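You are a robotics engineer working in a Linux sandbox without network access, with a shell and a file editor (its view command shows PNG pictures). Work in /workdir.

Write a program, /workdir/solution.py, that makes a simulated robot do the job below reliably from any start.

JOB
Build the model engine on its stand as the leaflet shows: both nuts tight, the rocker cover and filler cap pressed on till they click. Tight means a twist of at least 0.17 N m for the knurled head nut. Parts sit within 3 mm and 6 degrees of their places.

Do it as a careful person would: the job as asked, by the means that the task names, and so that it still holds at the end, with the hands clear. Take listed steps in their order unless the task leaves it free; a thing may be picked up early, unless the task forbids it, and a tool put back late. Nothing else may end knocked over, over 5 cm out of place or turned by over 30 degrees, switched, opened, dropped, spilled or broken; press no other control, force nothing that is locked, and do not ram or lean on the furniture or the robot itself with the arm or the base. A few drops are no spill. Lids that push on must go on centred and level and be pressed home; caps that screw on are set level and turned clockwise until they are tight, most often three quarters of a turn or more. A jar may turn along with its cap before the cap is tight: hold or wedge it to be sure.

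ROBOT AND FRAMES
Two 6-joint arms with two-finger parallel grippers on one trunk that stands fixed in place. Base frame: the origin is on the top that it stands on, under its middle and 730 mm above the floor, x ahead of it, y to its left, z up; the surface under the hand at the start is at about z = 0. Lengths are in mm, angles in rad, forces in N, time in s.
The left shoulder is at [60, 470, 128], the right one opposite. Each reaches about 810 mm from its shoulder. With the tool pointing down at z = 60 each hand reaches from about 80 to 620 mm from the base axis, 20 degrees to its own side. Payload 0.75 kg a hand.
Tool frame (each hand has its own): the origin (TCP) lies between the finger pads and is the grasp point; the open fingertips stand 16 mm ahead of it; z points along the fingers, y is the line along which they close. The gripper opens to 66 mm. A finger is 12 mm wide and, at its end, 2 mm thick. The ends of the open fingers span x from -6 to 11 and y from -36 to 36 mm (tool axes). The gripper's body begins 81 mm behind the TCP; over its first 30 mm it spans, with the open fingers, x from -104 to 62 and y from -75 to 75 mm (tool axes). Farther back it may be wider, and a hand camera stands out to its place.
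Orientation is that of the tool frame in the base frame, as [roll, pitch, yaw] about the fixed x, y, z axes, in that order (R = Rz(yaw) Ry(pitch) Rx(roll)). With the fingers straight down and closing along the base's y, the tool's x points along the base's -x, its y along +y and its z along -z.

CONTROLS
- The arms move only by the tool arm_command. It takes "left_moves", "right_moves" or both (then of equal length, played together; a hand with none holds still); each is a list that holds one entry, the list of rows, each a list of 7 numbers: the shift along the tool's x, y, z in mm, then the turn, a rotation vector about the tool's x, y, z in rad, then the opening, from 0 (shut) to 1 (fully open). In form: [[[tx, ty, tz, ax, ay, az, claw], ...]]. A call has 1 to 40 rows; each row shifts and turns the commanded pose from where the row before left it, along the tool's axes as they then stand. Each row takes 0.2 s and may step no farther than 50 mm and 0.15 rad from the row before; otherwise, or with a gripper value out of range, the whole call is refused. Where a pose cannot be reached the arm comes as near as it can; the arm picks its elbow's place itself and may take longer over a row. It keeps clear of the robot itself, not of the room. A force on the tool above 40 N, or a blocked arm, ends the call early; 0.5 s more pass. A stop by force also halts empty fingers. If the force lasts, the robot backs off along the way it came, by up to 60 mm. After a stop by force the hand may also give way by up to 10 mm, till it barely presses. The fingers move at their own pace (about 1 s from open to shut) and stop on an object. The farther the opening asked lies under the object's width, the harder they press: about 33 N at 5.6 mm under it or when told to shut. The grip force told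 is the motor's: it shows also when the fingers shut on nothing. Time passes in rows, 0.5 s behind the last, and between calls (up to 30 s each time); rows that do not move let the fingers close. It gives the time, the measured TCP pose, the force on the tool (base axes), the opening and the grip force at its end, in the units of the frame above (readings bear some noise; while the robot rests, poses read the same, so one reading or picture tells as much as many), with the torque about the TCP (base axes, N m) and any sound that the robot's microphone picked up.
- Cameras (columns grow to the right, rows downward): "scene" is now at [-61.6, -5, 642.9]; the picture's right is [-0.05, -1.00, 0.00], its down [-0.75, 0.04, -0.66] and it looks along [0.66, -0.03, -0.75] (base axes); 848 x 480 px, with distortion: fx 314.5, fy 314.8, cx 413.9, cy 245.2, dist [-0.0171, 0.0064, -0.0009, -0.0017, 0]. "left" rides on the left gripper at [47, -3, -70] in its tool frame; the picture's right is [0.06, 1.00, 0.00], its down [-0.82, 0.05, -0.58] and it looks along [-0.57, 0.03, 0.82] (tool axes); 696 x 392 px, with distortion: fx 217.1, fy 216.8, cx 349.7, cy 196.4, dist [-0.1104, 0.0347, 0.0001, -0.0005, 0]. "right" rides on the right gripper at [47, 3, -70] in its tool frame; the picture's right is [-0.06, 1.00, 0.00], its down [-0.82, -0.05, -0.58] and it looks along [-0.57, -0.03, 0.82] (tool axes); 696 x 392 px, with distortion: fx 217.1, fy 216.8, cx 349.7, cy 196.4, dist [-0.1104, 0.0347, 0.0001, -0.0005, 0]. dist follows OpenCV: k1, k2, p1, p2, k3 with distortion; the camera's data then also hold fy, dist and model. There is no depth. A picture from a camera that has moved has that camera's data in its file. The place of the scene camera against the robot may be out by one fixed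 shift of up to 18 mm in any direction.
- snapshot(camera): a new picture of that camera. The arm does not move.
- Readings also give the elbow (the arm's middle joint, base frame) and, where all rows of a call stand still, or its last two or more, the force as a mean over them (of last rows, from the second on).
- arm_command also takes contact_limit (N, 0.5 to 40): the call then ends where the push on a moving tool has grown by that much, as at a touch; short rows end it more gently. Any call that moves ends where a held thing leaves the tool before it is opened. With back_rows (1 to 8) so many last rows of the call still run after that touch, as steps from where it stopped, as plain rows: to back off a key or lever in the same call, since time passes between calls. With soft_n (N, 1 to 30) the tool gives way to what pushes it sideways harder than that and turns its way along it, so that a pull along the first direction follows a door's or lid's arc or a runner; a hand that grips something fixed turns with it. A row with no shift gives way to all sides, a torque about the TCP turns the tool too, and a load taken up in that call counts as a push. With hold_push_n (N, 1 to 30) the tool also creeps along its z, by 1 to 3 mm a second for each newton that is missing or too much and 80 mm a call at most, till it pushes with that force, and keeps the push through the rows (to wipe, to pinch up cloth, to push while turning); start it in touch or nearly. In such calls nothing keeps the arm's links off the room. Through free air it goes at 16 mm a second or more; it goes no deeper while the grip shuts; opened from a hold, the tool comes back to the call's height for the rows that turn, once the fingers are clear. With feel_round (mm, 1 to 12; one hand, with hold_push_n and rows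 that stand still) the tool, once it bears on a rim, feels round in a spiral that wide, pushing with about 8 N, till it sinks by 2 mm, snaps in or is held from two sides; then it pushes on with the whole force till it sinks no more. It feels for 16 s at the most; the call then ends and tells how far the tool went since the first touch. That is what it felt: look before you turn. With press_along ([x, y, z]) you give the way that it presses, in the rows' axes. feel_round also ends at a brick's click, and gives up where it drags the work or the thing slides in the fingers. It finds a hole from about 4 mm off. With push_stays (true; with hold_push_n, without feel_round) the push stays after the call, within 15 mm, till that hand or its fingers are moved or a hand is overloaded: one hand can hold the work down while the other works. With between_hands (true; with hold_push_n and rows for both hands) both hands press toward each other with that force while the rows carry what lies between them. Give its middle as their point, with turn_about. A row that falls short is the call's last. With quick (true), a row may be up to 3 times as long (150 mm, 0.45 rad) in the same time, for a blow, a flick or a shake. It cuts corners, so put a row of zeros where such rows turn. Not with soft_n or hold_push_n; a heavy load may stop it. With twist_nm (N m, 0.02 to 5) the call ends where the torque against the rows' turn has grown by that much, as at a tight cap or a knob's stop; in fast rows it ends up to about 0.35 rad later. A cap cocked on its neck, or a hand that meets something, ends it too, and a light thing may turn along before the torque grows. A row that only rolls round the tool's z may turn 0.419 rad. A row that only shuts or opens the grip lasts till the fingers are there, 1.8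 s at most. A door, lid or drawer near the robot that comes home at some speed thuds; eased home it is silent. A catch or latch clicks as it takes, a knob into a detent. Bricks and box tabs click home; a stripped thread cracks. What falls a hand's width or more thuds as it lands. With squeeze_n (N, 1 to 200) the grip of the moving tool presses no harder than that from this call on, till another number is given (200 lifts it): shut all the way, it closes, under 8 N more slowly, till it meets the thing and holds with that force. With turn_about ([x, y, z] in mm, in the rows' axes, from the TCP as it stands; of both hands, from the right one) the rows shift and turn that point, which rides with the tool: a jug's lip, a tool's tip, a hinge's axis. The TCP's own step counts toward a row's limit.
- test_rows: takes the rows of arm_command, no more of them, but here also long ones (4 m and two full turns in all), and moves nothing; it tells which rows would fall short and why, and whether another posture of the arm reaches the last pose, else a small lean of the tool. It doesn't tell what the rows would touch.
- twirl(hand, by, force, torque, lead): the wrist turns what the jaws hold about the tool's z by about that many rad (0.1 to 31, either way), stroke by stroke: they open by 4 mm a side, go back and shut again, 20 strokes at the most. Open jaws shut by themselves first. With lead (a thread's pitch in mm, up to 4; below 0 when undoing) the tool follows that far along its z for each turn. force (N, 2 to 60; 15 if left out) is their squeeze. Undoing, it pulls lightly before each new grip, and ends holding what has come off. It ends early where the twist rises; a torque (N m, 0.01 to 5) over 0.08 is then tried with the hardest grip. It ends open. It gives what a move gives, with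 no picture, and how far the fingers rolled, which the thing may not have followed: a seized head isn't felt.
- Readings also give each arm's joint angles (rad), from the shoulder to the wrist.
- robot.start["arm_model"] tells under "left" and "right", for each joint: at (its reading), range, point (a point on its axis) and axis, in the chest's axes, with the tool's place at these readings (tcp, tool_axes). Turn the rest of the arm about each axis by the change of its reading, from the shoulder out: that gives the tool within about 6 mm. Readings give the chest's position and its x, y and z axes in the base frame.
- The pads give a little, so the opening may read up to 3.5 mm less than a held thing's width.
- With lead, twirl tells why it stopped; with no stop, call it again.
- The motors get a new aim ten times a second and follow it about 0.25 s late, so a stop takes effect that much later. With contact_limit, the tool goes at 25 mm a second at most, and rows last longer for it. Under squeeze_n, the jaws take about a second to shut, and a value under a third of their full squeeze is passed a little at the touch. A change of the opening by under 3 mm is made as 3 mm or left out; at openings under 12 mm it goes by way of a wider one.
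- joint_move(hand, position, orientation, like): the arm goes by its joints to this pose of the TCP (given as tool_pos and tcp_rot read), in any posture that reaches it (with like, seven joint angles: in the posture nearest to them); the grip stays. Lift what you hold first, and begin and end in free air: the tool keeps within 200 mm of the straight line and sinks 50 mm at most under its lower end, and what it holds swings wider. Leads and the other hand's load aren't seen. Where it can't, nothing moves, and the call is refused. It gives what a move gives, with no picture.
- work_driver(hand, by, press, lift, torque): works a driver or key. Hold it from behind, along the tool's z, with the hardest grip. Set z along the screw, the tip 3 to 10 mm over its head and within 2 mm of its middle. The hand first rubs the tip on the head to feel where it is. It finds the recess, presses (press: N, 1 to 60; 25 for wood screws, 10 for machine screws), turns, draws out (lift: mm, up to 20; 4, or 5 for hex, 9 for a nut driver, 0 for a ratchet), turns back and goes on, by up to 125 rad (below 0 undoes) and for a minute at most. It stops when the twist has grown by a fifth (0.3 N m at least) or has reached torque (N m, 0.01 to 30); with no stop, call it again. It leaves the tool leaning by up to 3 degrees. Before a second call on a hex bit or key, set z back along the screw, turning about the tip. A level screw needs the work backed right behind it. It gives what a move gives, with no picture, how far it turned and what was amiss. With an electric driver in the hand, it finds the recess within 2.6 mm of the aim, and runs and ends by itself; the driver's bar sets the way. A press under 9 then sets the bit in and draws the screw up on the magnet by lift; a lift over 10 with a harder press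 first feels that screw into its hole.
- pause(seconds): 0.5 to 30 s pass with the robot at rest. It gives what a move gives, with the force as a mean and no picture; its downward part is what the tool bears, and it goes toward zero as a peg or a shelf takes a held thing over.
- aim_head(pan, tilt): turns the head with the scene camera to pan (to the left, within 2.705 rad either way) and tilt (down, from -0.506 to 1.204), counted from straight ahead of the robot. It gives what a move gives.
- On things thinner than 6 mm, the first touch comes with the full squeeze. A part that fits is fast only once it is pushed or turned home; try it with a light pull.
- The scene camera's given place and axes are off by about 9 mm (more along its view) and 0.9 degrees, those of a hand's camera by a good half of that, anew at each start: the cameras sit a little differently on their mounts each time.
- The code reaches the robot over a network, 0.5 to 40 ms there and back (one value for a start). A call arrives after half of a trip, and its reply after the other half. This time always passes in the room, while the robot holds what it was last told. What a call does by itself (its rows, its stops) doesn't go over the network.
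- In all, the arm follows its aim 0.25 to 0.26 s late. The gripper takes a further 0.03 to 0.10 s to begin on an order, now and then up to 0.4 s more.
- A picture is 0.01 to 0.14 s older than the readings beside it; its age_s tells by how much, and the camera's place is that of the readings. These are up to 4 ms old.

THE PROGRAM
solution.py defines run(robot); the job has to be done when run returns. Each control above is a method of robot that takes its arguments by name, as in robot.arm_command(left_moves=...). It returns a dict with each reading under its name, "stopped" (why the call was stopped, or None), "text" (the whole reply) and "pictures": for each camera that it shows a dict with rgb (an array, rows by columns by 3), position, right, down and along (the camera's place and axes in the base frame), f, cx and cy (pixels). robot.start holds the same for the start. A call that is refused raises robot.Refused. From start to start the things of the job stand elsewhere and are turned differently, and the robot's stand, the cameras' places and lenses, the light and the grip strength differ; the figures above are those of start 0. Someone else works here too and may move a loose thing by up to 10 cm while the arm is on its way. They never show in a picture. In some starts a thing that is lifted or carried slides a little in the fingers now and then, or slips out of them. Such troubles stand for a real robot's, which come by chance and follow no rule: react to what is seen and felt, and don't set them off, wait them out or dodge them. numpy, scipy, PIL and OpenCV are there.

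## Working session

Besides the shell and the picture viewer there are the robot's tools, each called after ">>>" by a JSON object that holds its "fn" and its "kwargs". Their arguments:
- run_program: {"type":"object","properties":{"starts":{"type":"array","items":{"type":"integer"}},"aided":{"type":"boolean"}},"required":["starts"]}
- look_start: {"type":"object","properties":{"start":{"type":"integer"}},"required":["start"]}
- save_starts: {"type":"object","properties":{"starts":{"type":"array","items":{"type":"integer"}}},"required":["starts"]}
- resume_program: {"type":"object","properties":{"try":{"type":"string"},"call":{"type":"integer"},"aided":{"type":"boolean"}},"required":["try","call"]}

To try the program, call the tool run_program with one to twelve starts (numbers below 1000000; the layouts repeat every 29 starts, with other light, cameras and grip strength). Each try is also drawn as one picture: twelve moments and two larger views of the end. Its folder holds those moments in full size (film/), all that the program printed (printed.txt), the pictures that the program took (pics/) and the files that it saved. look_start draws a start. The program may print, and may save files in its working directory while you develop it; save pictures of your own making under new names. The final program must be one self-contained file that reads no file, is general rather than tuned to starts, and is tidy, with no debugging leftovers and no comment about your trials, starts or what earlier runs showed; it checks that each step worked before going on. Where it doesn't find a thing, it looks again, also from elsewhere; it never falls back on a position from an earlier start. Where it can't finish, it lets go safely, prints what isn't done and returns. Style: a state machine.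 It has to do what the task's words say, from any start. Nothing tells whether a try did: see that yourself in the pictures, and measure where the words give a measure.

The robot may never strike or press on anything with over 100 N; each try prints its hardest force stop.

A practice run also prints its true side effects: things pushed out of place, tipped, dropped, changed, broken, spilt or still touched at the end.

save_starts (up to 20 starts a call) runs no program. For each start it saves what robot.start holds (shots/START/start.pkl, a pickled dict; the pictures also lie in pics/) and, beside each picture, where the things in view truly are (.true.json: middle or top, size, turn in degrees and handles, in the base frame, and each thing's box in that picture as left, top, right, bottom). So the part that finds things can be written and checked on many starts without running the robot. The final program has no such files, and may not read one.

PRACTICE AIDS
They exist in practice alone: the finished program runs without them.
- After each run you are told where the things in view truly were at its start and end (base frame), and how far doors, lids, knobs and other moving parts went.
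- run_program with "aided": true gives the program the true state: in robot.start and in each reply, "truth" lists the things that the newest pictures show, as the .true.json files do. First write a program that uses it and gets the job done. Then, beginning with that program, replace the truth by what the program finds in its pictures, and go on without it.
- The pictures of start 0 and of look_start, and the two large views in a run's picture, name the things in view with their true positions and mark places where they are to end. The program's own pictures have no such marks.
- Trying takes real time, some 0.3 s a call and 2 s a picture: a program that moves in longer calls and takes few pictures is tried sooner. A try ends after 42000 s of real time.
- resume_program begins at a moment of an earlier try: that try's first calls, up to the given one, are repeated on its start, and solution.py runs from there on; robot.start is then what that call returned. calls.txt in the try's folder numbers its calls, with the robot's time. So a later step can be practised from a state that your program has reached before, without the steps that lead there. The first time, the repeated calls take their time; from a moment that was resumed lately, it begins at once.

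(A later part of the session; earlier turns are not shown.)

View /workdir/pics/a.png

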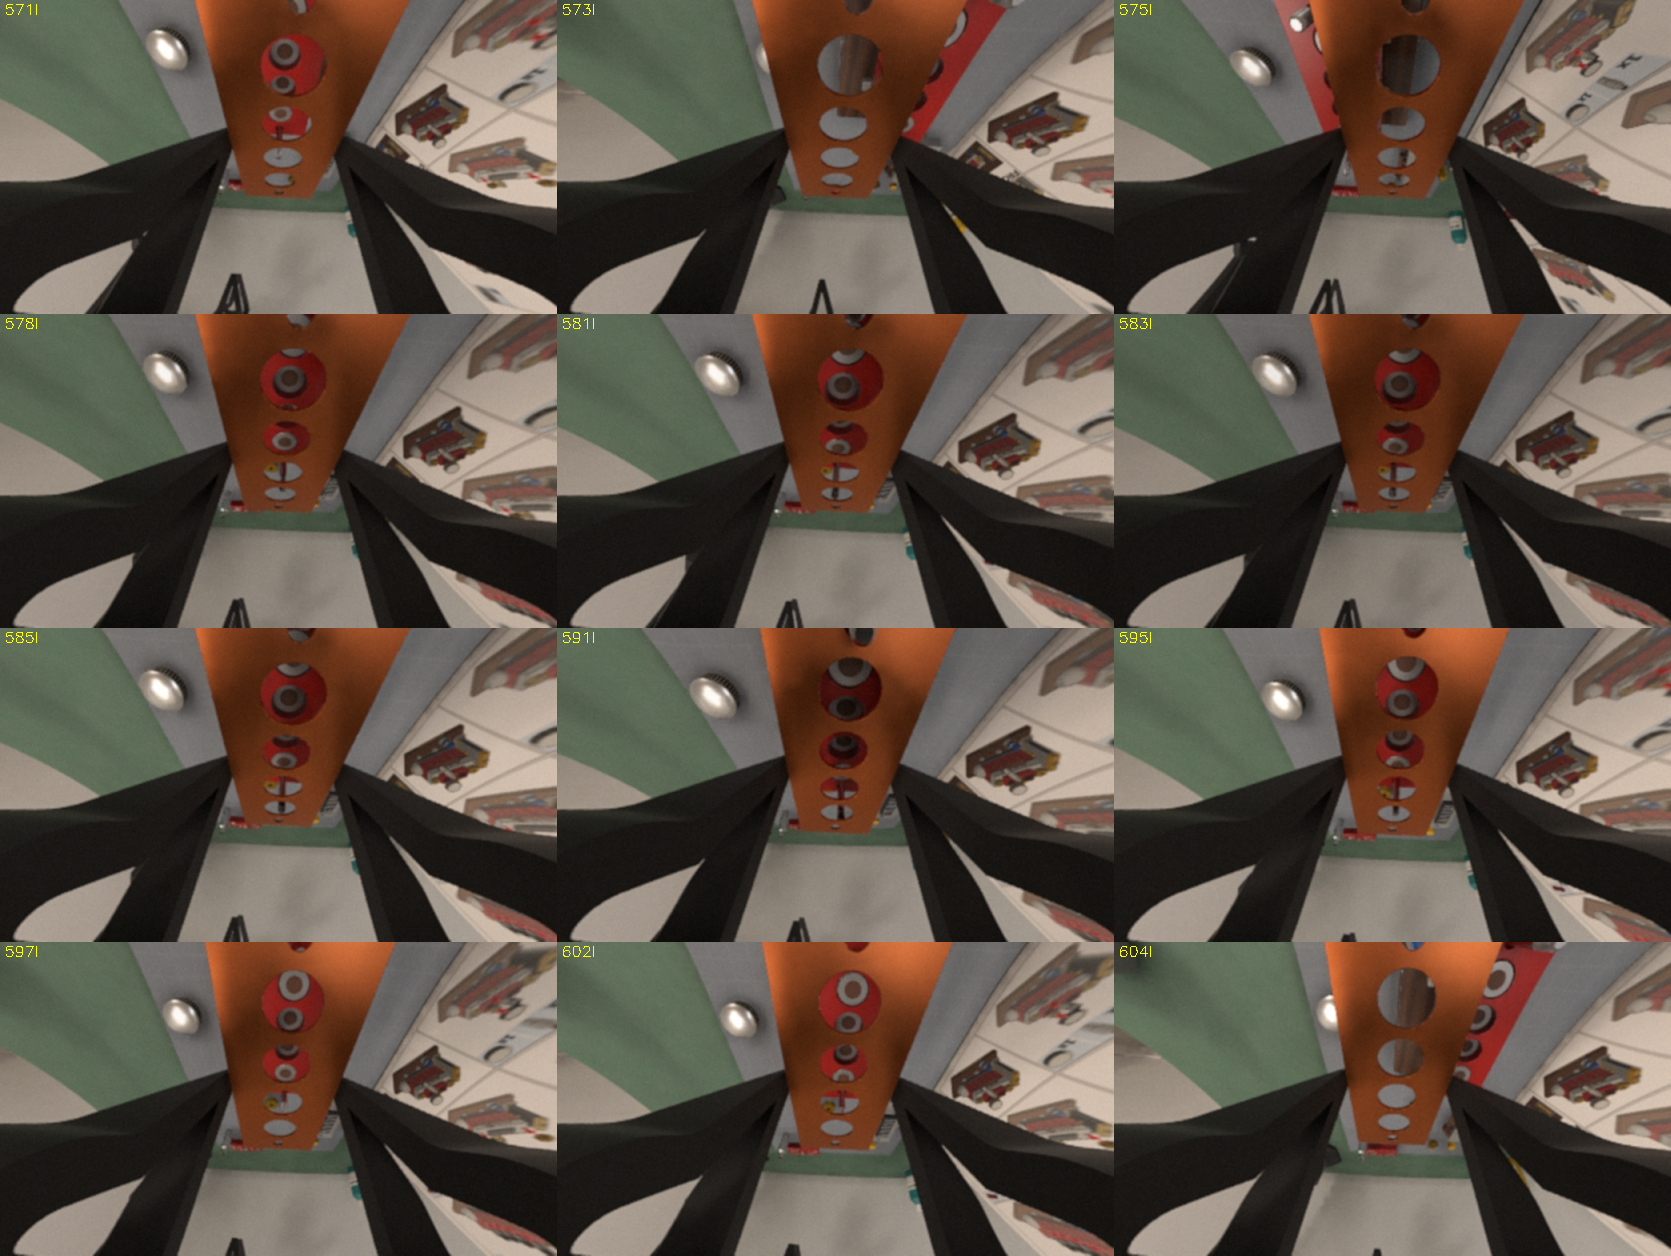

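```bash
cd /workdir && wc -l src/*.py && cat src/h_world.py
```

```text
   107 src/a_geometry.py
   128 src/b_shape.py
   404 src/c_kit.py
    51 src/d_linkage.py
   166 src/e_belief.py
   189 src/f_picture.py
   212 src/g_arm.py
   158 src/h_world.py
   245 src/i_finding.py
   358 src/j_plan.py
   195 src/k_scout.py
   421 src/l_handling.py
   188 src/m_job.py
  2822 total
from g_arm import *
# ----------------------------------------------------------------------------
# The world: where the parts are believed to be, kept up to date by looking
# ----------------------------------------------------------------------------


NUDGED, SHIFTED = spread((3, 3, 0.3), (0.2, 0.2, 2)), spread((30, 30, 0.5), (0.3, 0.3, 10))
ROLLED = spread((4, 4, 1), (1, 1, 4))


class Part(Frame):
    need = 0.4  # the share of its edges that has to agree with a picture

    def __init__(self, belief, kind):
        super().__init__(belief)
        self.kind, self.name = kind, kind.name
        self.found = self.mounted = False
        self.oversize = Oversize(belief, 0.25 / np.ptp(kind.shape.rows[:, :3], axis=0).max())

    def seen_from(self, camera):
        """The pose at which its shape should show, and its twist for a change of each state."""
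        relative, slope = self.belief.between(camera, self)
        nearer = inverse(relative)[:3, 3] - self.kind.height / 2 * Z
        slope[:3, self.oversize.slots] += nearer[:, None]
        return relative @ pose(self.oversize.share * nearer), slope

    def seat_at(self, spot, sigma):
        self.put(self.parent, self.kind.most_like(spot, self.local), sigma)
        self.mounted = True

    @property
    def shape(self):
        return self.mounted and self.kind.sunk or self.kind.shape_at(self.world)

    @property
    def middle(self):
        return apply(self.world, self.kind.height / 2 * Z)

    @property
    def level(self):
        """The axes in which it has leeway: level ones while it rests on the table."""
        return pose(self.kind.height / 2 * Z, self.world[:3, :3].T) if self.parent is GROUND else np.eye(4)

    @property
    def held(self):
        return isinstance(self.parent, TrueTool)


class View:
    """A picture with the camera that took it."""

    def __init__(self, world, camera, data):
        self.world, self.camera, self.picture = world, camera, Picture(data)
        self.fits = {}
        into = inverse(camera.world)
        for arm in world.arms:
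            tool = into @ arm.tool.world
            pieces = [apply(tool, finger_points(arm.width, side)) for side in (-1, 1)]
            if arm.camera is not camera:
                pieces += [apply(tool, corners) for corners in PALM.pieces()]
                joints = apply(into, arm.linkage.chain(arm.motors)[1])
                pieces += [(joints[i:i + 2, None] + lattice(*[(-28, 28)] * 3)).reshape(-1, 3) for i in (1, 2)]
            for corners in pieces:
                self.picture.paint(self.picture.blocked, corners, 4)

    def others(self, part):
        into = inverse(self.camera.world)
        open_host = part.parent if part and part.kind.sunk else None
        return [(other.shape, into @ other.world, 1.0) for other in self.world.present()
                if other not in (part, open_host)]

    def match(self, part, leeway=None):
        """Fits a part where it is believed to be, with more leeway if it may have moved."""
        relative, slope = part.seen_from(self.camera)
        loose = adjoint(part.level) * (0 if leeway is None else leeway)
        doubt = slope @ part.belief.cover @ slope.T + loose @ loose.T
        return best_fit(self.picture, part.shape, relative, doubt, self.others(part))

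    def vouched_for(self, part):
        """Whether a large part that is mounted on it shows clearly where it should."""
        fits = (self.match(other) for other in self.world.present() if other.parent is part and other.kind.spans_studs)
        return any(fit.count > 50 and fit.share > 0.7 and fit.surprise < 3 for fit in fits)

    def shows(self, part):
        return part in self.fits and self.fits[part].good

    def track(self, part, leeway=None, need=0.0):
        """Takes in where a part shows, and tells whether it did."""
        fit, moved = self.match(part), False
        if leeway is not None and fit.count >= Fit.FEWEST and (fit.share < 0.7 or fit.surprise > 4):
            loose = self.match(part, leeway)
            if loose.share > (1.0 if fit.surprise > 4.5 else 1.15) * fit.share and not self.vouched_for(part):
                fit, moved = loose, True
        self.fits[part] = fit
        fit.good = bool(fit.share > max(need, part.need) + 0.1 * (fit.surprise > 4.5))
        if not fit.good:
            return False
        belief = self.world.belief
        if moved:
            part.loosen(leeway, part.level)
        if fit.surprise > 4.5:
            belief.cover[part.slots, part.slots] += np.outer(fit.shift, fit.shift) / 4
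            self.camera.loosen(spread(0.05, 0.03))
            self.camera.parent.relax()
        belief.update(part.seen_from(self.camera)[1], fit.weight, fit.pull)
        return True


class World:
    def __init__(self, robot):
        self.robot, self.belief = robot, Belief()
        self.arms = [Arm(robot, side, self.belief) for side in ('left', 'right')]
        self.scene, self.whites = Frame(self.belief), {}
        self.board, self.leaflet, self.stand = (Part(self.belief, kind) for kind in (BOARD, LEAFLET, STAND))
        self.parts = [Part(self.belief, kind) for kind in KINDS for _ in kind.seats]
        for arm in self.arms:
            self.check_mount(arm, robot.start['pictures'][arm.side])

    def present(self):
        return [part for part in [self.stand] + self.parts if part.found or part.mounted]

    def named(self, name):
        return next(part for part in [self.stand] + self.parts if part.name == name)

    def check_mount(self, arm, data):
        """Learns how a hand camera really sits from where its own fingers show."""
        relative, slope = self.belief.between(arm.camera, arm.tool)
        fit = best_fit(Picture(data), fingers_shape(arm.width), relative, slope @ self.belief.cover @ slope.T, ())
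        if fit.share > 0.6:
            self.belief.update(slope, fit.weight, fit.pull)
        return fit.share > 0.6

    def view(self, arm=None):
        name = arm.side if arm else 'scene'
        data = self.robot.snapshot(camera=name)['pictures'][name]
        if arm:
            arm.stands_at(camera_pose(data) @ inverse(arm.mount))
        return View(self, arm.camera if arm else self.scene, data)

    def look(self, arm, *focus):
        """Takes a picture, and takes in the parts in focus, each with its leeway, and then the large ones nearby."""
        view = self.view(arm)
        for part, leeway in focus:
            view.track(part, leeway)
        for part in self.present():
            near = arm is None or length(part.middle - view.camera.world[:3, 3]) < 300
            if near and part.kind.ways != ROUND and not part.held and part not in view.fits:
                view.track(part, None, 0.5)
        return view

    def floor_at(self, place):
        return BOARD_TOP * (np.abs(apply(inverse(self.board.world), place)[..., :2]) < BOARD_HALF).all(-1)

    def edge_near(self, place):
        """The way out over the board's nearest edge, and how far beyond it a place lies."""
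        local = apply(inverse(self.board.world), place)[:2]
        beyond = np.abs(local) - BOARD_HALF
        return self.board.world[:3, beyond.argmax()] * np.sign(local[beyond.argmax()]), beyond.max()
```

```bash
cd /workdir && sed -n 1,420p src/l_handling.py
```

```text
from k_scout import *
# ----------------------------------------------------------------------------
# Handling one part
# ----------------------------------------------------------------------------

SLID = spread(3, 6)
HARDEST = 33.0  # N: more than any push fit takes
TIGHT, TIGHT_ENOUGH = 0.25, 0.21  # N m: the 0.17 that are asked for, with margins for the reading


class Setback(Exception):
    """A step did not work out."""


class Handling:
    OFFSETS = lattice(*[np.arange(-4, 4.1, 0.25)] * 2, [0])

    def __init__(self, world, move, seat):
        self.world, self.move, self.arm, self.part, self.kind = world, move, move.arm, move.part, move.part.kind
        self.host, self.spot = world.named(self.kind.host or 'stand'), pose(seat)
        self.pinch, self.idle_twists = np.eye(4), [0.07]

    @property
    def seat(self):
        return self.host.world @ self.spot

    def jolted(self, by=0.7):
        """The stand is light, and any touch may have moved it."""
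        self.world.stand.loosen(spread((by, by, 0.05), (0.05, 0.05, 0.4)))

    def rise(self, by):
        here = self.arm.tool.world
        self.arm.go(lifted(self.arm, here, here[2, 3] + by), 12, 1)

    def grip_pose(self):
        tool = self.kind.most_like(self.part.world, self.move.start) @ self.move.grasp.tool
        tips = apply(tool, np.vstack([hand_points(self.kind.width), hand_points(opening_for(self.kind))]))
        return pose(max((self.world.floor_at(tips) + 1.5 - tips[:, 2]).max(), 0) * Z) @ tool

    def reach(self):
        """Brings the open hand over the part, and tells whether it still lies there."""
        arm, part = self.arm, self.part
        park(self.world, arm)
        arm.opening, planned = opening_for(self.kind), self.grip_pose()
        clear = max(self.kind.height - self.kind.lowest, 18)
        fly(self.world, arm, lifted(arm, pose((clear + 35) * Z) @ planned))
        leeway = ROLLED if self.kind.ways == ROUND else SHIFTED
        seen = self.world.look(arm, (part, leeway)).shows(part)
        if length((self.grip_pose() - planned)[:3, 3]) > 15:
            return False
        arm.go(lifted(arm, pose((clear + (8 if seen else 20)) * Z) @ self.grip_pose()), still=1)
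        part.found = self.world.look(arm, (part, leeway)).shows(part)
        return part.found and length((self.grip_pose() - planned)[:3, 3]) < 15

    def take(self):
        arm, part, kind = self.arm, self.part, self.kind
        arm.go(pose(8 * Z) @ self.grip_pose(), 10, 1)
        self.world.look(arm, (part, ROLLED / 2))
        goal = self.grip_pose()
        arm.go(goal, 4)
        miss = (arm.tool.world - goal)[:3, 3]
        for _ in range(4):
            if length(miss[:2]) > 1.8 or abs(miss[2]) > 2:
                miss = arm.settle(goal)
        ideal = inverse(goal) @ part.world
        arm.jaws(0, kind.squeeze)
        if not -4.5 < arm.width - kind.width < 2.5:
            arm.jaws(opening_for(kind))
            self.rise(40)
            part.found = False
            raise Setback(f'the fingers did not close on the {kind.name}')
        part.hand_to(arm.tool)
        self.pinch, arm.heard = inverse(part.local) @ pose(12 * Z), ''
        part.loosen(spread((0.7, 1.5, 0.5), (1, 1, 1.5)), self.pinch)
        part.oversize.loosen(0.5)
        part.pin(arm.tool, ideal, spread((50, 0.2, 50), (1, 90, 0.4)), self.pinch)
        self.world.look(arm, (part, spread(2, 4)))
        if kind is not STAND:
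            self.rise(35)
            self.watch()

    def watch(self, *others):
        """Sees whether the part is still in the hand, and how it sits there."""
        if self.arm.width < self.kind.width - 7:
            raise Setback(f'the {self.kind.name} slipped out of the fingers')
        self.part.loosen(spread((0.2, 0.03, 0.2), (0.1, 0.5, 0.05)), self.pinch)
        return self.world.look(self.arm, (self.part, SLID), *others)

    def sink(self, point, height, target, most=0, stride=12):
        """Takes a point of the tool down till a height has fallen to a target, and pushes harder where held back."""
        arm, down, force = self.arm, -self.seat[:3, 2], 0
        creep = arm.CREEP * unit((arm.tool.world[:3, 3] - arm.linkage.shoulder) * (1, 1, 0))
        axes = arm.tool.world[:3, :3]
        while height() > target and force <= max(most, 2.5) and arm.force[2] < HARDEST and not self.clicked:
            if force and self.skidded:
                break
            before = height()
            step = np.clip(before - target + 2, 3, min(stride, 6) if force else stride)
            goal = pose(apply(arm.tool.world, point) + step * down - creep - axes @ point, axes)
            arm.push(goal, force * down, point)
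            print(f'      sink {step:.1f} F{force} -> {height():.1f}', self.miss()[0], arm.force, round(length(rotvec(axes.T @ arm.tool.world[:3, :3])) / DEG, 1))  # DEBUG
            if before - height() < 0.35 * step:
                force += 2.5 if force < 5 else 5
            else:
                axes, force = arm.tool.world[:3, :3], force * (force >= 5)
        return height()

    def lower(self, target, most=0, stride=12):
        return self.sink(self.part.local[:3, 3], self.height, target, most, stride)

    @property
    def clicked(self):
        """Whether the part has snapped home, and has not popped out since."""
        return self.kind.clicks and self.arm.heard.rfind('snap') > self.arm.heard.rfind('pop')

    @property
    def skidded(self):
        """Whether a small part is sliding off the rim of its seat, where a harder push would tip it in the fingers."""
        return (self.part.held and self.move.mounts and not self.kind.spans_studs
                and self.height() > self.kind.depth - 2.5 and length(self.miss()[0]) > 2.4)

    def release(self, parent, opening):
        self.part.hand_to(parent)
        self.arm.jaws(opening)

    def set_down(self):
        arm, part, move = self.arm, self.part, self.move
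        goal = self.kind.most_like(move.goal, move.goal @ move.grasp.tool @ part.local)
        fly(self.world, arm, lifted(arm, pose(22 * Z) @ goal @ inverse(part.local)))
        self.watch()
        arm.go(pose(5 * Z) @ goal @ inverse(part.local), 6)
        self.sink(NIL, lambda: part.world[2, 3] - goal[2, 3], -1, stride=4)
        self.release(GROUND, opening_for(self.kind))
        lying, axis = tilt_of(goal) > 45 * DEG, part.world[:3, 2]
        settled = pose(NIL, rot(swing(axis, unit(axis * (1, 1, 0)) if lying else Z))) @ part.world
        settled[:3, 3] = *part.world[:2, 3], goal[2, 3] if lying else min(goal[2, 3], BOARD_TOP)
        part.put(GROUND, settled, spread(0.4, 0.3))
        part.loosen(NUDGED, part.level)
        self.rise(45)
        part.found = self.world.look(arm, (part, 2 * ROLLED)).shows(part)

    def turn_back(self):
        """Changes the move, so that the part goes back to where it was taken from."""
        self.move = replace(self.move, goal=self.move.start, mounts=False)

    def drag(self):
        """Slides the stand along the board, as it is too heavy to lift."""
        arm, stand, force = self.arm, self.part, 3
        for _ in range(10):
            goal = self.move.goal @ inverse(stand.local)
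            way = (goal - arm.tool.world)[:3, 3] * (1, 1, 0)
            if length(way) < 6 or force > 15:
                break
            arm.push(blend(arm.tool.world, goal, min(20 / length(way), 1)), force * unit(way), TIP * Z)
            print(f'      drag F{force}', way, (goal - arm.tool.world)[:3, 3], arm.force)  # DEBUG
            force += 3 * (length((goal - arm.tool.world)[:2, 3]) > length(way) - 4)
        self.release(GROUND, WIDEST)
        stand.loosen(spread((4, 4, 1), (0.7, 0.7, 2)))
        self.rise(60)
        stand.found = self.world.look(arm, (stand, SHIFTED)).shows(stand)

    def height(self):
        return (inverse(self.seat) @ self.part.world)[2, 3]

    def over_seat(self, height):
        """The tool's pose that holds the part at a height over its seat."""
        planned = self.move.goal @ self.move.grasp.tool @ self.part.local
        return self.kind.most_like(self.seat, planned) @ pose(height * Z) @ inverse(self.part.local)

    def miss(self):
        """How far the part's underside is off to the side of its seat, and by how much it is turned."""
        ideal = self.kind.most_like(self.seat, self.part.world) @ pose(self.height() * Z)
        return (self.part.world - ideal)[:3, 3], rotvec(self.part.world[:3, :3] @ ideal[:3, :3].T)[2]

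    def watch_seat(self):
        return self.watch((self.world.stand, NUDGED), (self.host, None))

    def sees_seat(self):
        return any(map(self.watch_seat().shows, (self.world.stand, self.host)))

    def carry(self):
        """Brings the part over its seat, and finds that with the hand's camera."""
        arm, world, depth = self.arm, self.world, self.kind.depth
        fly(world, arm, lifted(arm, self.over_seat(depth + 30)))
        if not self.sees_seat():
            if not any(world.look(eye, (world.stand, SHIFTED)).shows(world.stand) for eye in (None, arm)):
                raise Setback('the stand is not where it was')
            fly(world, arm, lifted(arm, self.over_seat(depth + 30)))
            self.watch_seat()
        if self.kind.spans_studs:
            for side in (-55, 55):
                arm.go(lifted(arm, pose(side * self.seat[:3, 1]) @ self.over_seat(depth + 22)), still=1)
                self.watch_seat()
            arm.go(lifted(arm, self.over_seat(depth + 22)))
        arm.go(self.over_seat(depth + 12), 10, 1)
        self.watch_seat()
        if self.kind.spans_studs:
            world.look(None, (self.part, None))

    def align(self, offset):
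        """Holds the part just over its seat, so far off to the side."""
        for attempt in range(6):
            self.arm.come_down(pose(offset) @ self.over_seat(self.kind.depth + 5))
            self.watch_seat()
            aside, twist = self.miss()
            print('   align', offset, aside, round(twist / DEG, 1), round(self.height() - self.kind.depth, 1))  # DEBUG
            if length(aside - offset) + 0.7 * self.kind.size * abs(twist) < 0.8 + 0.15 * attempt:
                break

    def learn_from_rim(self):
        """A part that has met the rim of its seat shows at what height it truly is."""
        self.watch_seat()
        print('   rim', round(self.height() - self.kind.depth, 1), self.miss()[0], end='')  # DEBUG
        if -2 < self.height() - self.kind.depth < 5:
            self.part.oversize.loosen()
            relative = pose((self.kind.depth - self.height()) * Z) @ inverse(self.host.world) @ self.part.world
            self.part.pin(self.host, relative, spread((50, 50, 0.5), 90))
        print(' ->', round(self.height() - self.kind.depth, 1), self.miss()[0], round(100 * self.part.oversize.share, 1))  # DEBUG

    def thread(self, force):
        """Works the part down over the tips of the studs, and tells whether it is past their shoulders."""
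        kind, past = self.kind, self.kind.depth - STUD_TIP - 5
        self.lower(kind.depth - 4.5, force, 5)
        self.watch_seat()
        for _ in range(9):
            print('   thread', round(self.height() - past - 5, 1), round(self.askew(), 1), self.miss()[0])  # DEBUG
            if not (kind.rest + 3 if kind.rest else past) < self.upper_end() < kind.depth - 3:
                break
            if self.askew() > 2.5:
                self.level()
            self.arm.wiggle(-4.5 * self.seat[:3, 2] - np.clip(self.miss()[0], -1.2, 1.2), self.part.local[:3, 3])
            self.watch_seat()
        return self.upper_end() < past

    def slide_in(self, force):
        """Lets the part down onto its seat and presses it home, and tells whether it went all the way."""
        kind, play = self.kind, 12 if self.kind.spans_studs else max(4.5, self.kind.height / 13)
        if kind.spans_studs:
            started = self.thread(force)
        else:
            started = self.lower(kind.depth - 4, force) <= kind.depth - (2.5 if kind.clicks else 4) or self.clicked
        if kind.name == 'gasket' or not started:
            return started
        if kind.rest:
            self.lower(kind.rest + 1.5, kind.force + 5)
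        elif length(self.miss()[0]) < play + 0.5 and (kind.clicks or 1.5 < self.lower(-3, 5) < 12):
            self.lower(-3, 40 if kind.clicks else 15 if kind.spans_studs else 25, 5)
        self.jolted(max(length(self.miss()[0]) / 2, 0.7))
        self.watch_seat()
        print('   end', round(self.height(), 1), self.miss()[0], round(self.askew(), 1))  # DEBUG
        if kind.clicks:
            return self.clicked
        return self.height() < kind.rest + 4 and length(self.miss()[0]) < play and self.askew() < 6

    def askew(self):
        """By how much the part's one end is higher than its middle."""
        return self.kind.size * abs((inverse(self.seat) @ self.part.world)[2, 0])

    def upper_end(self):
        return self.height() + self.askew()

    def level(self):
        """A part that is held back at one end tips in the fingers, and would jam on the studs."""
        self.arm.push(pose(self.miss()[0] / 2) @ self.over_seat(self.upper_end() + 1))

    def back_out(self):
        if self.kind.spans_studs:
            self.level()
        self.rise(self.kind.depth + 10 - self.height())

    def get_clear(self):
        if self.move.mounts and length(self.miss()[0]) < 12 and self.height() < self.kind.depth + 5:
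            self.back_out()
        self.rise(15)

    def leave_on_seat(self):
        kind, gasket = self.kind, self.world.named('gasket')
        self.release(self.host, kind.width + 8)
        self.part.seat_at(self.spot, spread((0.4, 0.4, 0.2 + kind.rest / 3), 0.4))
        if kind.name == 'head':
            gasket.seat_at(pose(gasket.kind.seats[0]), spread(0.4, 0.4))

    def insert(self):
        """Tries the likeliest place for the seat that it has not yet tried, till the part goes in."""
        chance = (1 + (length(self.OFFSETS) / 1.2) ** 2) ** -2
        for attempt in range(4 if self.kind.clicks else 7 if self.kind.ways == ROUND else 10):
            self.align(self.OFFSETS[chance.argmax()])
            chance *= 1 - 0.85 * np.exp(-(length(self.OFFSETS - self.miss()[0]) / 1.1) ** 2)
            if self.slide_in(min(5 * (attempt + (not self.kind.clicks)), self.kind.force)):
                return self.leave_on_seat()
            self.jolted()
            self.learn_from_rim()
            self.back_out()
            if not self.sees_seat():
                self.carry()
        raise Setback(f'the {self.kind.name} would not go onto its seat')

    def in_place(self):
        """A gasket may still hang on the studs, as the head takes it down."""
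        off = twist_of(inverse(self.spot) @ self.kind.most_like(self.part.local, self.spot))
        print('   seated', self.part.found, off * (1, 1, 1, 57, 57, 57))  # DEBUG
        if self.kind.name == 'gasket':
            return length(off[:2]) < 3 and off[2] < self.kind.depth - 8
        return length(off[:3]) < 4 and length(off[3:]) < 7 * DEG

    def look_at_seat(self):
        """Looks for the part on its seat, from other sides too where it is not seen in place."""
        world, part = self.world, self.part
        focus, eyes, seen = ((world.stand, NUDGED), (part, spread((2, 2, 4), 4))), [], False
        self.rise(45)
        self.jolted()
        view = world.look(self.arm, *focus)
        while view:
            print('   share', round(view.fits[part].share, 2))  # DEBUG
            seen |= view.shows(part)
            eyes.append(view.camera.world[:3, 3])
            if (seen and self.in_place()) or len(eyes) == 3:
                break
            view = visit(world, apply(part.world, part.kind.height * Z), *focus, lowest=60, unlike=eyes, subject=part)
        return seen

    def write_off(self):
        """Takes a part that has left the fingers as loose, unless it is on its seat and needs no pressing home."""
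        part, kind = self.part, self.kind
        over_seat = self.move.mounts and length(self.miss()[0]) < 5
        if over_seat:
            part.hand_to(self.host)
            part.seat_at(self.spot, spread((0.7, 0.7, 1 + kind.rest / 2), 1))
        part.found = over_seat and self.look_at_seat()
        part.mounted = part.found and length(self.miss()[0]) < 3 and (kind.name == 'piston' or not kind.force)
        if not part.mounted:
            part.hand_to(GROUND)

    def push_piston(self):
        """Pushes the piston down its bore with one fingertip, and tells whether it is down."""
        world, kind, bore = self.world, self.kind, self.spot[0, 3]
        self.rise(45)
        arm, axes, tip = piston_push(world, self.host.world @ pose((bore, 0, self.host.kind.height)))
        if not arm:
            raise Setback('no finger can reach into the bore')
        self.arm, arm.opening, self.spot = arm, WIDEST, pose((bore, 0, BORES[bore]))

        def over(height):
            return pose(apply(self.host.world, (bore, 0, self.host.kind.height + height)) - axes @ tip, axes)

        park(world, arm)
        fly(world, arm, lifted(arm, over(kind.rest + 30)))
        world.look(arm, (world.stand, NUDGED), (self.host, None))
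        for _ in range(4):
            arm.come_down(goal := over(kind.rest + 3))
            if length((arm.tool.world - goal)[:2, 3]) < 1.3:
                break
        self.jolted()
        self.part.seat_at(self.spot, spread((0.4, 0.4, 1.5), 0.4))
        return self.sink(tip, lambda: apply(inverse(self.seat) @ arm.tool.world, tip)[2] - kind.height, 1.2, 20) < 3

    def round_nut(self, higher=0):
        heading = bearing((inverse(self.seat) @ self.arm.tool.world)[:3, 1]) - np.pi / 2
        return pose(higher * Z) @ over_nut(self.seat, heading)

    def face_nut(self):
        """Brings the hand that reaches it best upright over the nut."""
        self.rise(25)
        self.arm = min(self.world.arms, key=lambda arm: turning_strain(arm, self.seat) - 0.3 * (arm is self.arm))
        self.arm.opening = opening_for(self.kind)
        park(self.world, self.arm)
        fly(self.world, self.arm, lifted(self.arm, pose(25 * Z) @ over_nut(self.seat, outward(self.arm, self.seat))))

    def clear_roll(self, first):
        """The first angle of the last joint at which the open fingers pass beside the valve gear."""
        closing = bearing((inverse(self.seat) @ self.arm.tool.world)[:3, 1]) + self.arm.motors[5]
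        return next(roll for roll in first + np.arange(0, np.pi, 0.05) if abs(np.sin(closing - roll)) > 0.75)

    def take_nut(self, first, squeeze):
        """Turns the open hand back well above the valve gear, lowers it round the nut and closes it."""
        arm = self.arm
        for higher in (14, 18, 22):
            arm.go(self.round_nut(higher), 6)
            if free := (arm.tool.world - self.round_nut())[2, 3] > 8:
                break
        arm.opening = opening_for(self.kind)
        if not free or arm.roll(self.clear_roll(first)):
            raise Setback('the hand did not come free of the nut')
        self.jolted()
        self.part.loosen(spread((0, 0, 0.6), 0))
        self.world.look(arm, (self.world.stand, NUDGED), (self.part, None))
        for attempt in range(8):
            miss = arm.settle(self.round_nut())
            print('      nut miss', miss, self.part.local[:3, 3], arm.force[2])  # DEBUG
            if length(miss[:2]) < 1.3 + 0.2 * attempt and -3.5 < miss[2] < 1.7 + 0.12 * attempt:
                break
        else:
            raise Setback('the fingers did not get round the nut')
        arm.jaws(0, squeeze)
        if arm.width < self.kind.width - 6:
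            raise Setback('the fingers did not close on the nut')

    def stroke(self, slowly):
        """Runs the nut down by most of a turn in a light grip, and tells whether it met resistance."""
        self.take_nut(-2.8, 8)
        stopped = self.arm.roll(2.8, 0.17 if slowly else 0.41, twist_nm=0.07)
        print('   stroke', round(self.arm.motors[5], 2), self.arm.moment[2], self.arm.width, (inverse(self.seat) @ self.arm.tool.world)[:3, 3])  # DEBUG
        if not stopped:
            self.idle_twists.append(self.arm.moment[2])
        self.arm.jaws(self.kind.width + 8)
        return bool(stopped) or self.idle_twists[-1] > np.median(self.idle_twists) + 0.08

    def tighten(self):
        """Turns the nut in small steps in the hardest grip, and tells whether it got tight."""
        self.take_nut(-2.4, 200)
        arm, twists, last = self.arm, [0.0], self.arm.aim[5] + 2.5
        arm.push(arm.tool.world, -8 * self.seat[:3, 2], TIP * Z)
        while arm.aim[5] < last and np.mean(twists[-2:]) < TIGHT and arm.width > self.kind.width - 6:
            if arm.roll(arm.aim[5] + np.clip(TIGHT - twists[-1], 0.04, 0.2 if twists[1:] else 0.1)):
                break
            twists.append(float(arm.moment[2] - np.median(self.idle_twists)))
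            if twists[-1] > TIGHT / 2:
                last = min(last, arm.aim[5] + 0.9)
        print('   tighten', np.round(twists, 2).tolist())  # DEBUG
        arm.jaws(self.kind.width + 8)
```

```bash
cd /workdir && sed -n 420,430p src/l_handling.py; cat src/m_job.py; cat src/e_belief.py
```

```text
        arm.jaws(self.kind.width + 8)
        return np.mean(sorted(twists)[-2:]) >= TIGHT_ENOUGH
from l_handling import *
# ----------------------------------------------------------------------------
# The job, as a state machine: each state does one thing and names the next
# ----------------------------------------------------------------------------


class Job:
    MOST_SETBACKS, MOST_MOVES, MOST_PLACES, MOST_STROKES = 5, 10, 45, 16

    def __init__(self, robot):
        self.robot, self.world = robot, World(robot)
        self.scout = Scout(self.world)
        self.steps = [(kind, seat) for kind in KINDS for seat in kind.seats]
        self.handling, self.trouble = None, ''
        self.setbacks = self.moves = self.drags = self.strokes = 0

    def run(self, state):
        while state:
            try:
                state = state()
            except (Setback, Stopped, self.robot.Refused) as trouble:
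                print('Setback:', trouble)
                self.trouble, self.setbacks = str(trouble), self.setbacks + 1
                if state == self.finish:
                    break
                state = self.recover if self.setbacks <= self.MOST_SETBACKS else self.finish
        if self.steps:
            print(f'Given up ({self.trouble}). Not done:', ', '.join(kind.name for kind, _ in self.steps))
        else:
            print('The engine is built.')

    def give_up(self, trouble):
        self.trouble = trouble
        return self.finish

    def survey(self):
        for arm in self.world.arms:
            arm.take_aim(arm.linkage.angles(PARKED[arm.side]))
        for pan in (0.0, 0.25, -0.25):
            self.scout.survey(pan)
            if self.world.stand.found and self.world.named('radiator').found:
                break
        return self.calibrate if self.world.stand.found else self.give_up('the stand was not found')

    def calibrate(self):
        for arm in self.world.arms:
            if not arm.calibrated:
                park(self.world, arm)
                if self.scout.calibrate(arm) < 4:
                    raise Setback(f'the {arm.side} camera did not see the parts')
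                arm.calibrated = True
        return self.search

    def search(self):
        if self.scout.missing(large=True):
            park(self.world)
            self.scout.survey(0.15 * (self.setbacks % 3 - 1))
        if not self.world.stand.found:
            raise Setback('the stand was not found')
        self.scout.search(self.MOST_PLACES)
        if not self.loose_parts():
            raise Setback(f'no {self.steps[0][0].name} was found')
        return self.choose

    def loose_parts(self):
        return [part for part in self.world.present() if part.kind is self.steps[0][0] and not part.mounted]

    def choose(self):
        if not self.steps:
            return self.finish
        world, (kind, seat), self.handling = self.world, self.steps[0], None
        if not self.loose_parts() or not world.stand.found:
            return self.search
        self.moves += 1
        if self.moves > self.MOST_MOVES:
            return self.give_up(f'the {kind.name} could not be brought to its place')
        move = StandPlanner(world).next_move(0.8 + 0.1 * self.drags) if kind is KINDS[0] else Move()
        if not move.arm:
            place = world.named(kind.host).world @ pose(seat)
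            for part in sorted(self.loose_parts(), key=lambda part: (round(tilt_of(part.world)), part.middle[0])):
                move = Planner(world, part, place).next_move()
                if move.arm:
                    break
            else:
                for part in self.loose_parts():
                    part.found = False
                raise Setback(f'the {kind.name} is out of reach')
        self.handling, self.strokes = Handling(world, move, seat), 0
        return self.pick

    def pick(self):
        handling = self.handling
        if not handling.reach():
            return self.choose if handling.part.found else self.search
        handling.take()
        if handling.kind is STAND:
            return self.drag
        return self.insert if handling.move.mounts else self.set_down

    def drag(self):
        self.drags += 1
        self.handling.drag()
        return self.choose

    def set_down(self):
        self.handling.set_down()
        return self.choose if self.handling.part.found else self.search

    def insert(self):
        self.handling.carry()
        self.handling.insert()
        return self.fasten()

    def fasten(self):
        return {'piston': self.push, 'nut': self.screw}.get(self.handling.kind.name, self.check)

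    def push(self):
        if not self.handling.push_piston():
            raise Setback('the piston stuck in its bore')
        return self.check

    def screw(self):
        self.strokes += 1
        if self.strokes == 1:
            self.handling.face_nut()
        if self.strokes > self.MOST_STROKES:
            return self.give_up('the nut did not get tight')
        return self.tighten if self.handling.stroke(slowly=self.strokes > 5) or self.strokes > 9 else self.screw

    def tighten(self):
        return self.check if self.handling.tighten() else self.screw

    def check(self):
        """Sees that the part sits in its place; one that went home but does not show is sought on the table."""
        handling, part = self.handling, self.handling.part
        part.found = seen = handling.look_at_seat()
        if not seen:
            self.scout.search(5)
            if not part.mounted:
                raise Setback(f'the {part.name} fell off its seat')
        part.found = True
        if (seen and not handling.in_place()) or (part.kind.clicks and not handling.clicked):
            part.hand_to(GROUND)
            part.mounted = False
            raise Setback(f'the {part.name} is not home')
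        if not seen:
            print(f'The {part.name} was felt to go home and is not on the table, but does not show on its seat.')
        self.steps.pop(0)
        self.handling, self.setbacks, self.moves = None, 0, 0
        return self.choose

    def recover(self):
        """Frees the hands after a setback, and takes the job up again where it stands."""
        if not all(arm.calibrated for arm in self.world.arms):
            return self.calibrate if self.world.stand.found else self.survey
        handling = self.handling
        if handling is None:
            return self.search
        arm, part = handling.arm, handling.part
        arm.read(self.robot.pause(seconds=1.0))
        if part.held and part.kind is not STAND and arm.width > part.kind.width - 7:
            handling.get_clear()
            if part.kind.ways == ROUND or (self.setbacks % 2 == 0 and not part.kind.has_holder):
                handling.turn_back()
            return self.insert if handling.move.mounts else self.set_down
        arm.jaws(max(arm.opening, part.kind.width + 8))
        if part.held:
            handling.write_off()
        if part.mounted:
            return self.fasten()
        handling.rise(30)
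        return self.choose if part.found else self.search

    def finish(self):
        """Puts down what is still in a hand, and takes the hands clear."""
        handling = self.handling
        if handling and handling.part.held and handling.kind is STAND:
            handling.release(GROUND, WIDEST)
        elif handling and handling.part.held:
            handling.turn_back()
            handling.set_down()
        if self.world.board.found:
            park(self.world)


def run(robot):
    job = Job(robot)
    job.run(job.survey)
from d_linkage import *
# ----------------------------------------------------------------------------
# Belief: one Kalman filter over the arms' errors, the cameras' mounts and the parts
# ----------------------------------------------------------------------------

STATES = 192


def spread(shift, turn):
    """Standard deviations of a twist from mm and degrees, each one number or three."""
    return np.r_[np.broadcast_to(shift, 3), np.broadcast_to(turn, 3) * DEG]


class Belief:
    def __init__(self):
        self.cover = np.zeros((STATES, STATES))
        self.members = []

    def enrol(self, member, count):
        first = self.members[-1].slots.stop if self.members else 0
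        self.members.append(member)
        return slice(first, first + count)

    def forget(self, slots, sigma):
        self.cover[slots] = self.cover[:, slots] = 0
        self.cover[slots, slots] = np.diag(np.square(sigma))

    def between(self, outer, inner):
        """The pose of one frame in another, and its twist for a change of each state."""
        (a, da), (b, db) = outer.locate(), inner.locate()
        relative = inverse(a) @ b
        return relative, db - adjoint(inverse(relative)) @ da

    def doubt(self, outer, inner):
        slope = self.between(outer, inner)[1]
        return slope @ self.cover @ slope.T

    def update(self, slope, weight, pull):
        """Takes in a measurement of slope @ state, given as its weight and weight @ innovation."""
        gain = self.cover @ slope.T @ np.linalg.inv(np.eye(len(pull)) + weight @ slope @ self.cover @ slope.T)
        change = gain @ pull
        self.cover -= gain @ weight @ (slope @ self.cover)
        self.cover = (self.cover + self.cover.T) / 2
        for member in self.members:
            member.correct(change[member.slots])


class Ground:
    world = np.eye(4)

    def locate(self):
        return self.world, np.zeros((6, STATES))

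    def relax(self):
        pass


GROUND = Ground()


class Frame:
    """An uncertain pose that rides on another frame."""

    def __init__(self, belief, parent=GROUND, local=np.eye(4), sigma=np.zeros(6)):
        self.belief, self.slots = belief, belief.enrol(self, 6)
        self.put(parent, local, sigma)

    def put(self, parent, local, sigma):
        self.parent, self.local = parent, local
        self.belief.forget(self.slots, sigma)

    def correct(self, change):
        self.local = self.local @ nudge(change)

    @property
    def world(self):
        return self.parent.world @ self.local

    def locate(self):
        outer, slope = self.parent.locate()
        slope = adjoint(inverse(self.local)) @ slope
        slope[:, self.slots] += np.eye(6)
        return outer @ self.local, slope

    def hand_to(self, parent):
        self.local, slope = self.belief.between(parent, self)
        self.parent = parent
        carry = np.eye(STATES)
        carry[self.slots] = slope
        self.belief.cover = carry @ self.belief.cover @ carry.T

    def loosen(self, sigma, about=np.eye(4)):
        """Allows for a move since it was last seen, along and about the axes of a pose in its own frame."""
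        root = adjoint(about) * sigma
        self.belief.cover[self.slots, self.slots] += root @ root.T

    def pin(self, outer, relative, sigma, about=np.eye(4)):
        """Takes in that it stands at a pose in another frame, to within sigma."""
        now, slope = self.belief.between(outer, self)
        weight = np.diag(1 / np.square(sigma))
        self.belief.update(adjoint(inverse(about)) @ slope, weight,
                           weight @ twist_of(inverse(now @ about) @ relative @ about))


class Oversize:
    """By what share a part looks larger than its shape, and so nearer than it is."""

    def __init__(self, belief, sigma):
        self.belief, self.slots, self.sigma, self.share = belief, belief.enrol(self, 1), sigma, 0.0
        self.loosen()

    def loosen(self, by=1.0):
        self.belief.cover[self.slots, self.slots] += (by * self.sigma) ** 2

    def correct(self, change):
        self.share += change[0]


class TrueTool:
    """Where the fingers really are: the motors' angles plus fixed offsets, sag under gravity and play."""

    OFFSET = np.array([1.2, 1.2, 1.5, 2.5, 2.5, 2.5]) * DEG
    SAG = np.array([0, 0.3, 0.4, 1.0, 1.0, 0]) * DEG
    PLAY = np.array([0.05, 0.05, 0.07, 0.2, 0.2, 0.12]) * DEG

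    def __init__(self, belief, linkage):
        self.belief, self.linkage = belief, linkage
        self.base = Frame(belief, sigma=spread(0.7, 0.1))
        self.slots = belief.enrol(self, 18)
        self.errors, self.motors = np.zeros((3, 6)), np.zeros(6)
        belief.forget(self.slots, np.r_[self.OFFSET, self.SAG, self.PLAY])

    def correct(self, change):
        self.errors += change.reshape(3, 6)

    def moved_to(self, motors):
        if np.abs(motors - self.motors).max() > 1e-6:
            self.motors, self.errors[2] = motors, 0
            self.belief.forget(slice(self.slots.stop - 6, self.slots.stop), self.PLAY)

    def relax(self):
        """Lets the errors be learnt afresh to some degree."""
        self.belief.cover[self.slots, self.slots] += np.diag(np.r_[0.1 * self.OFFSET, 0.1 * self.SAG, self.PLAY] ** 2)

    def error_at(self, q):
        return self.errors[0] + self.errors[1] * self.linkage.levers(q) + self.errors[2]

    def world_at(self, motors):
        return self.base.world @ self.linkage.tool(motors + self.error_at(motors))

    @property
    def world(self):
        return self.world_at(self.motors)

    def locate(self):
        q = self.motors + self.error_at(self.motors)
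        tool, jacobian = self.linkage.tool(q), self.linkage.jacobian(q)
        base, slope = self.base.locate()
        slope = adjoint(inverse(tool)) @ slope
        slope[:, self.slots] = np.hstack([jacobian, jacobian * self.linkage.levers(self.motors), jacobian])
        return base @ tool, slope

    def motors_for(self, world):
        """The motor angles that truly put the tool at a pose."""
        q = self.linkage.angles(inverse(self.base.world) @ world)
        return q - self.error_at(q - self.errors[0])
```

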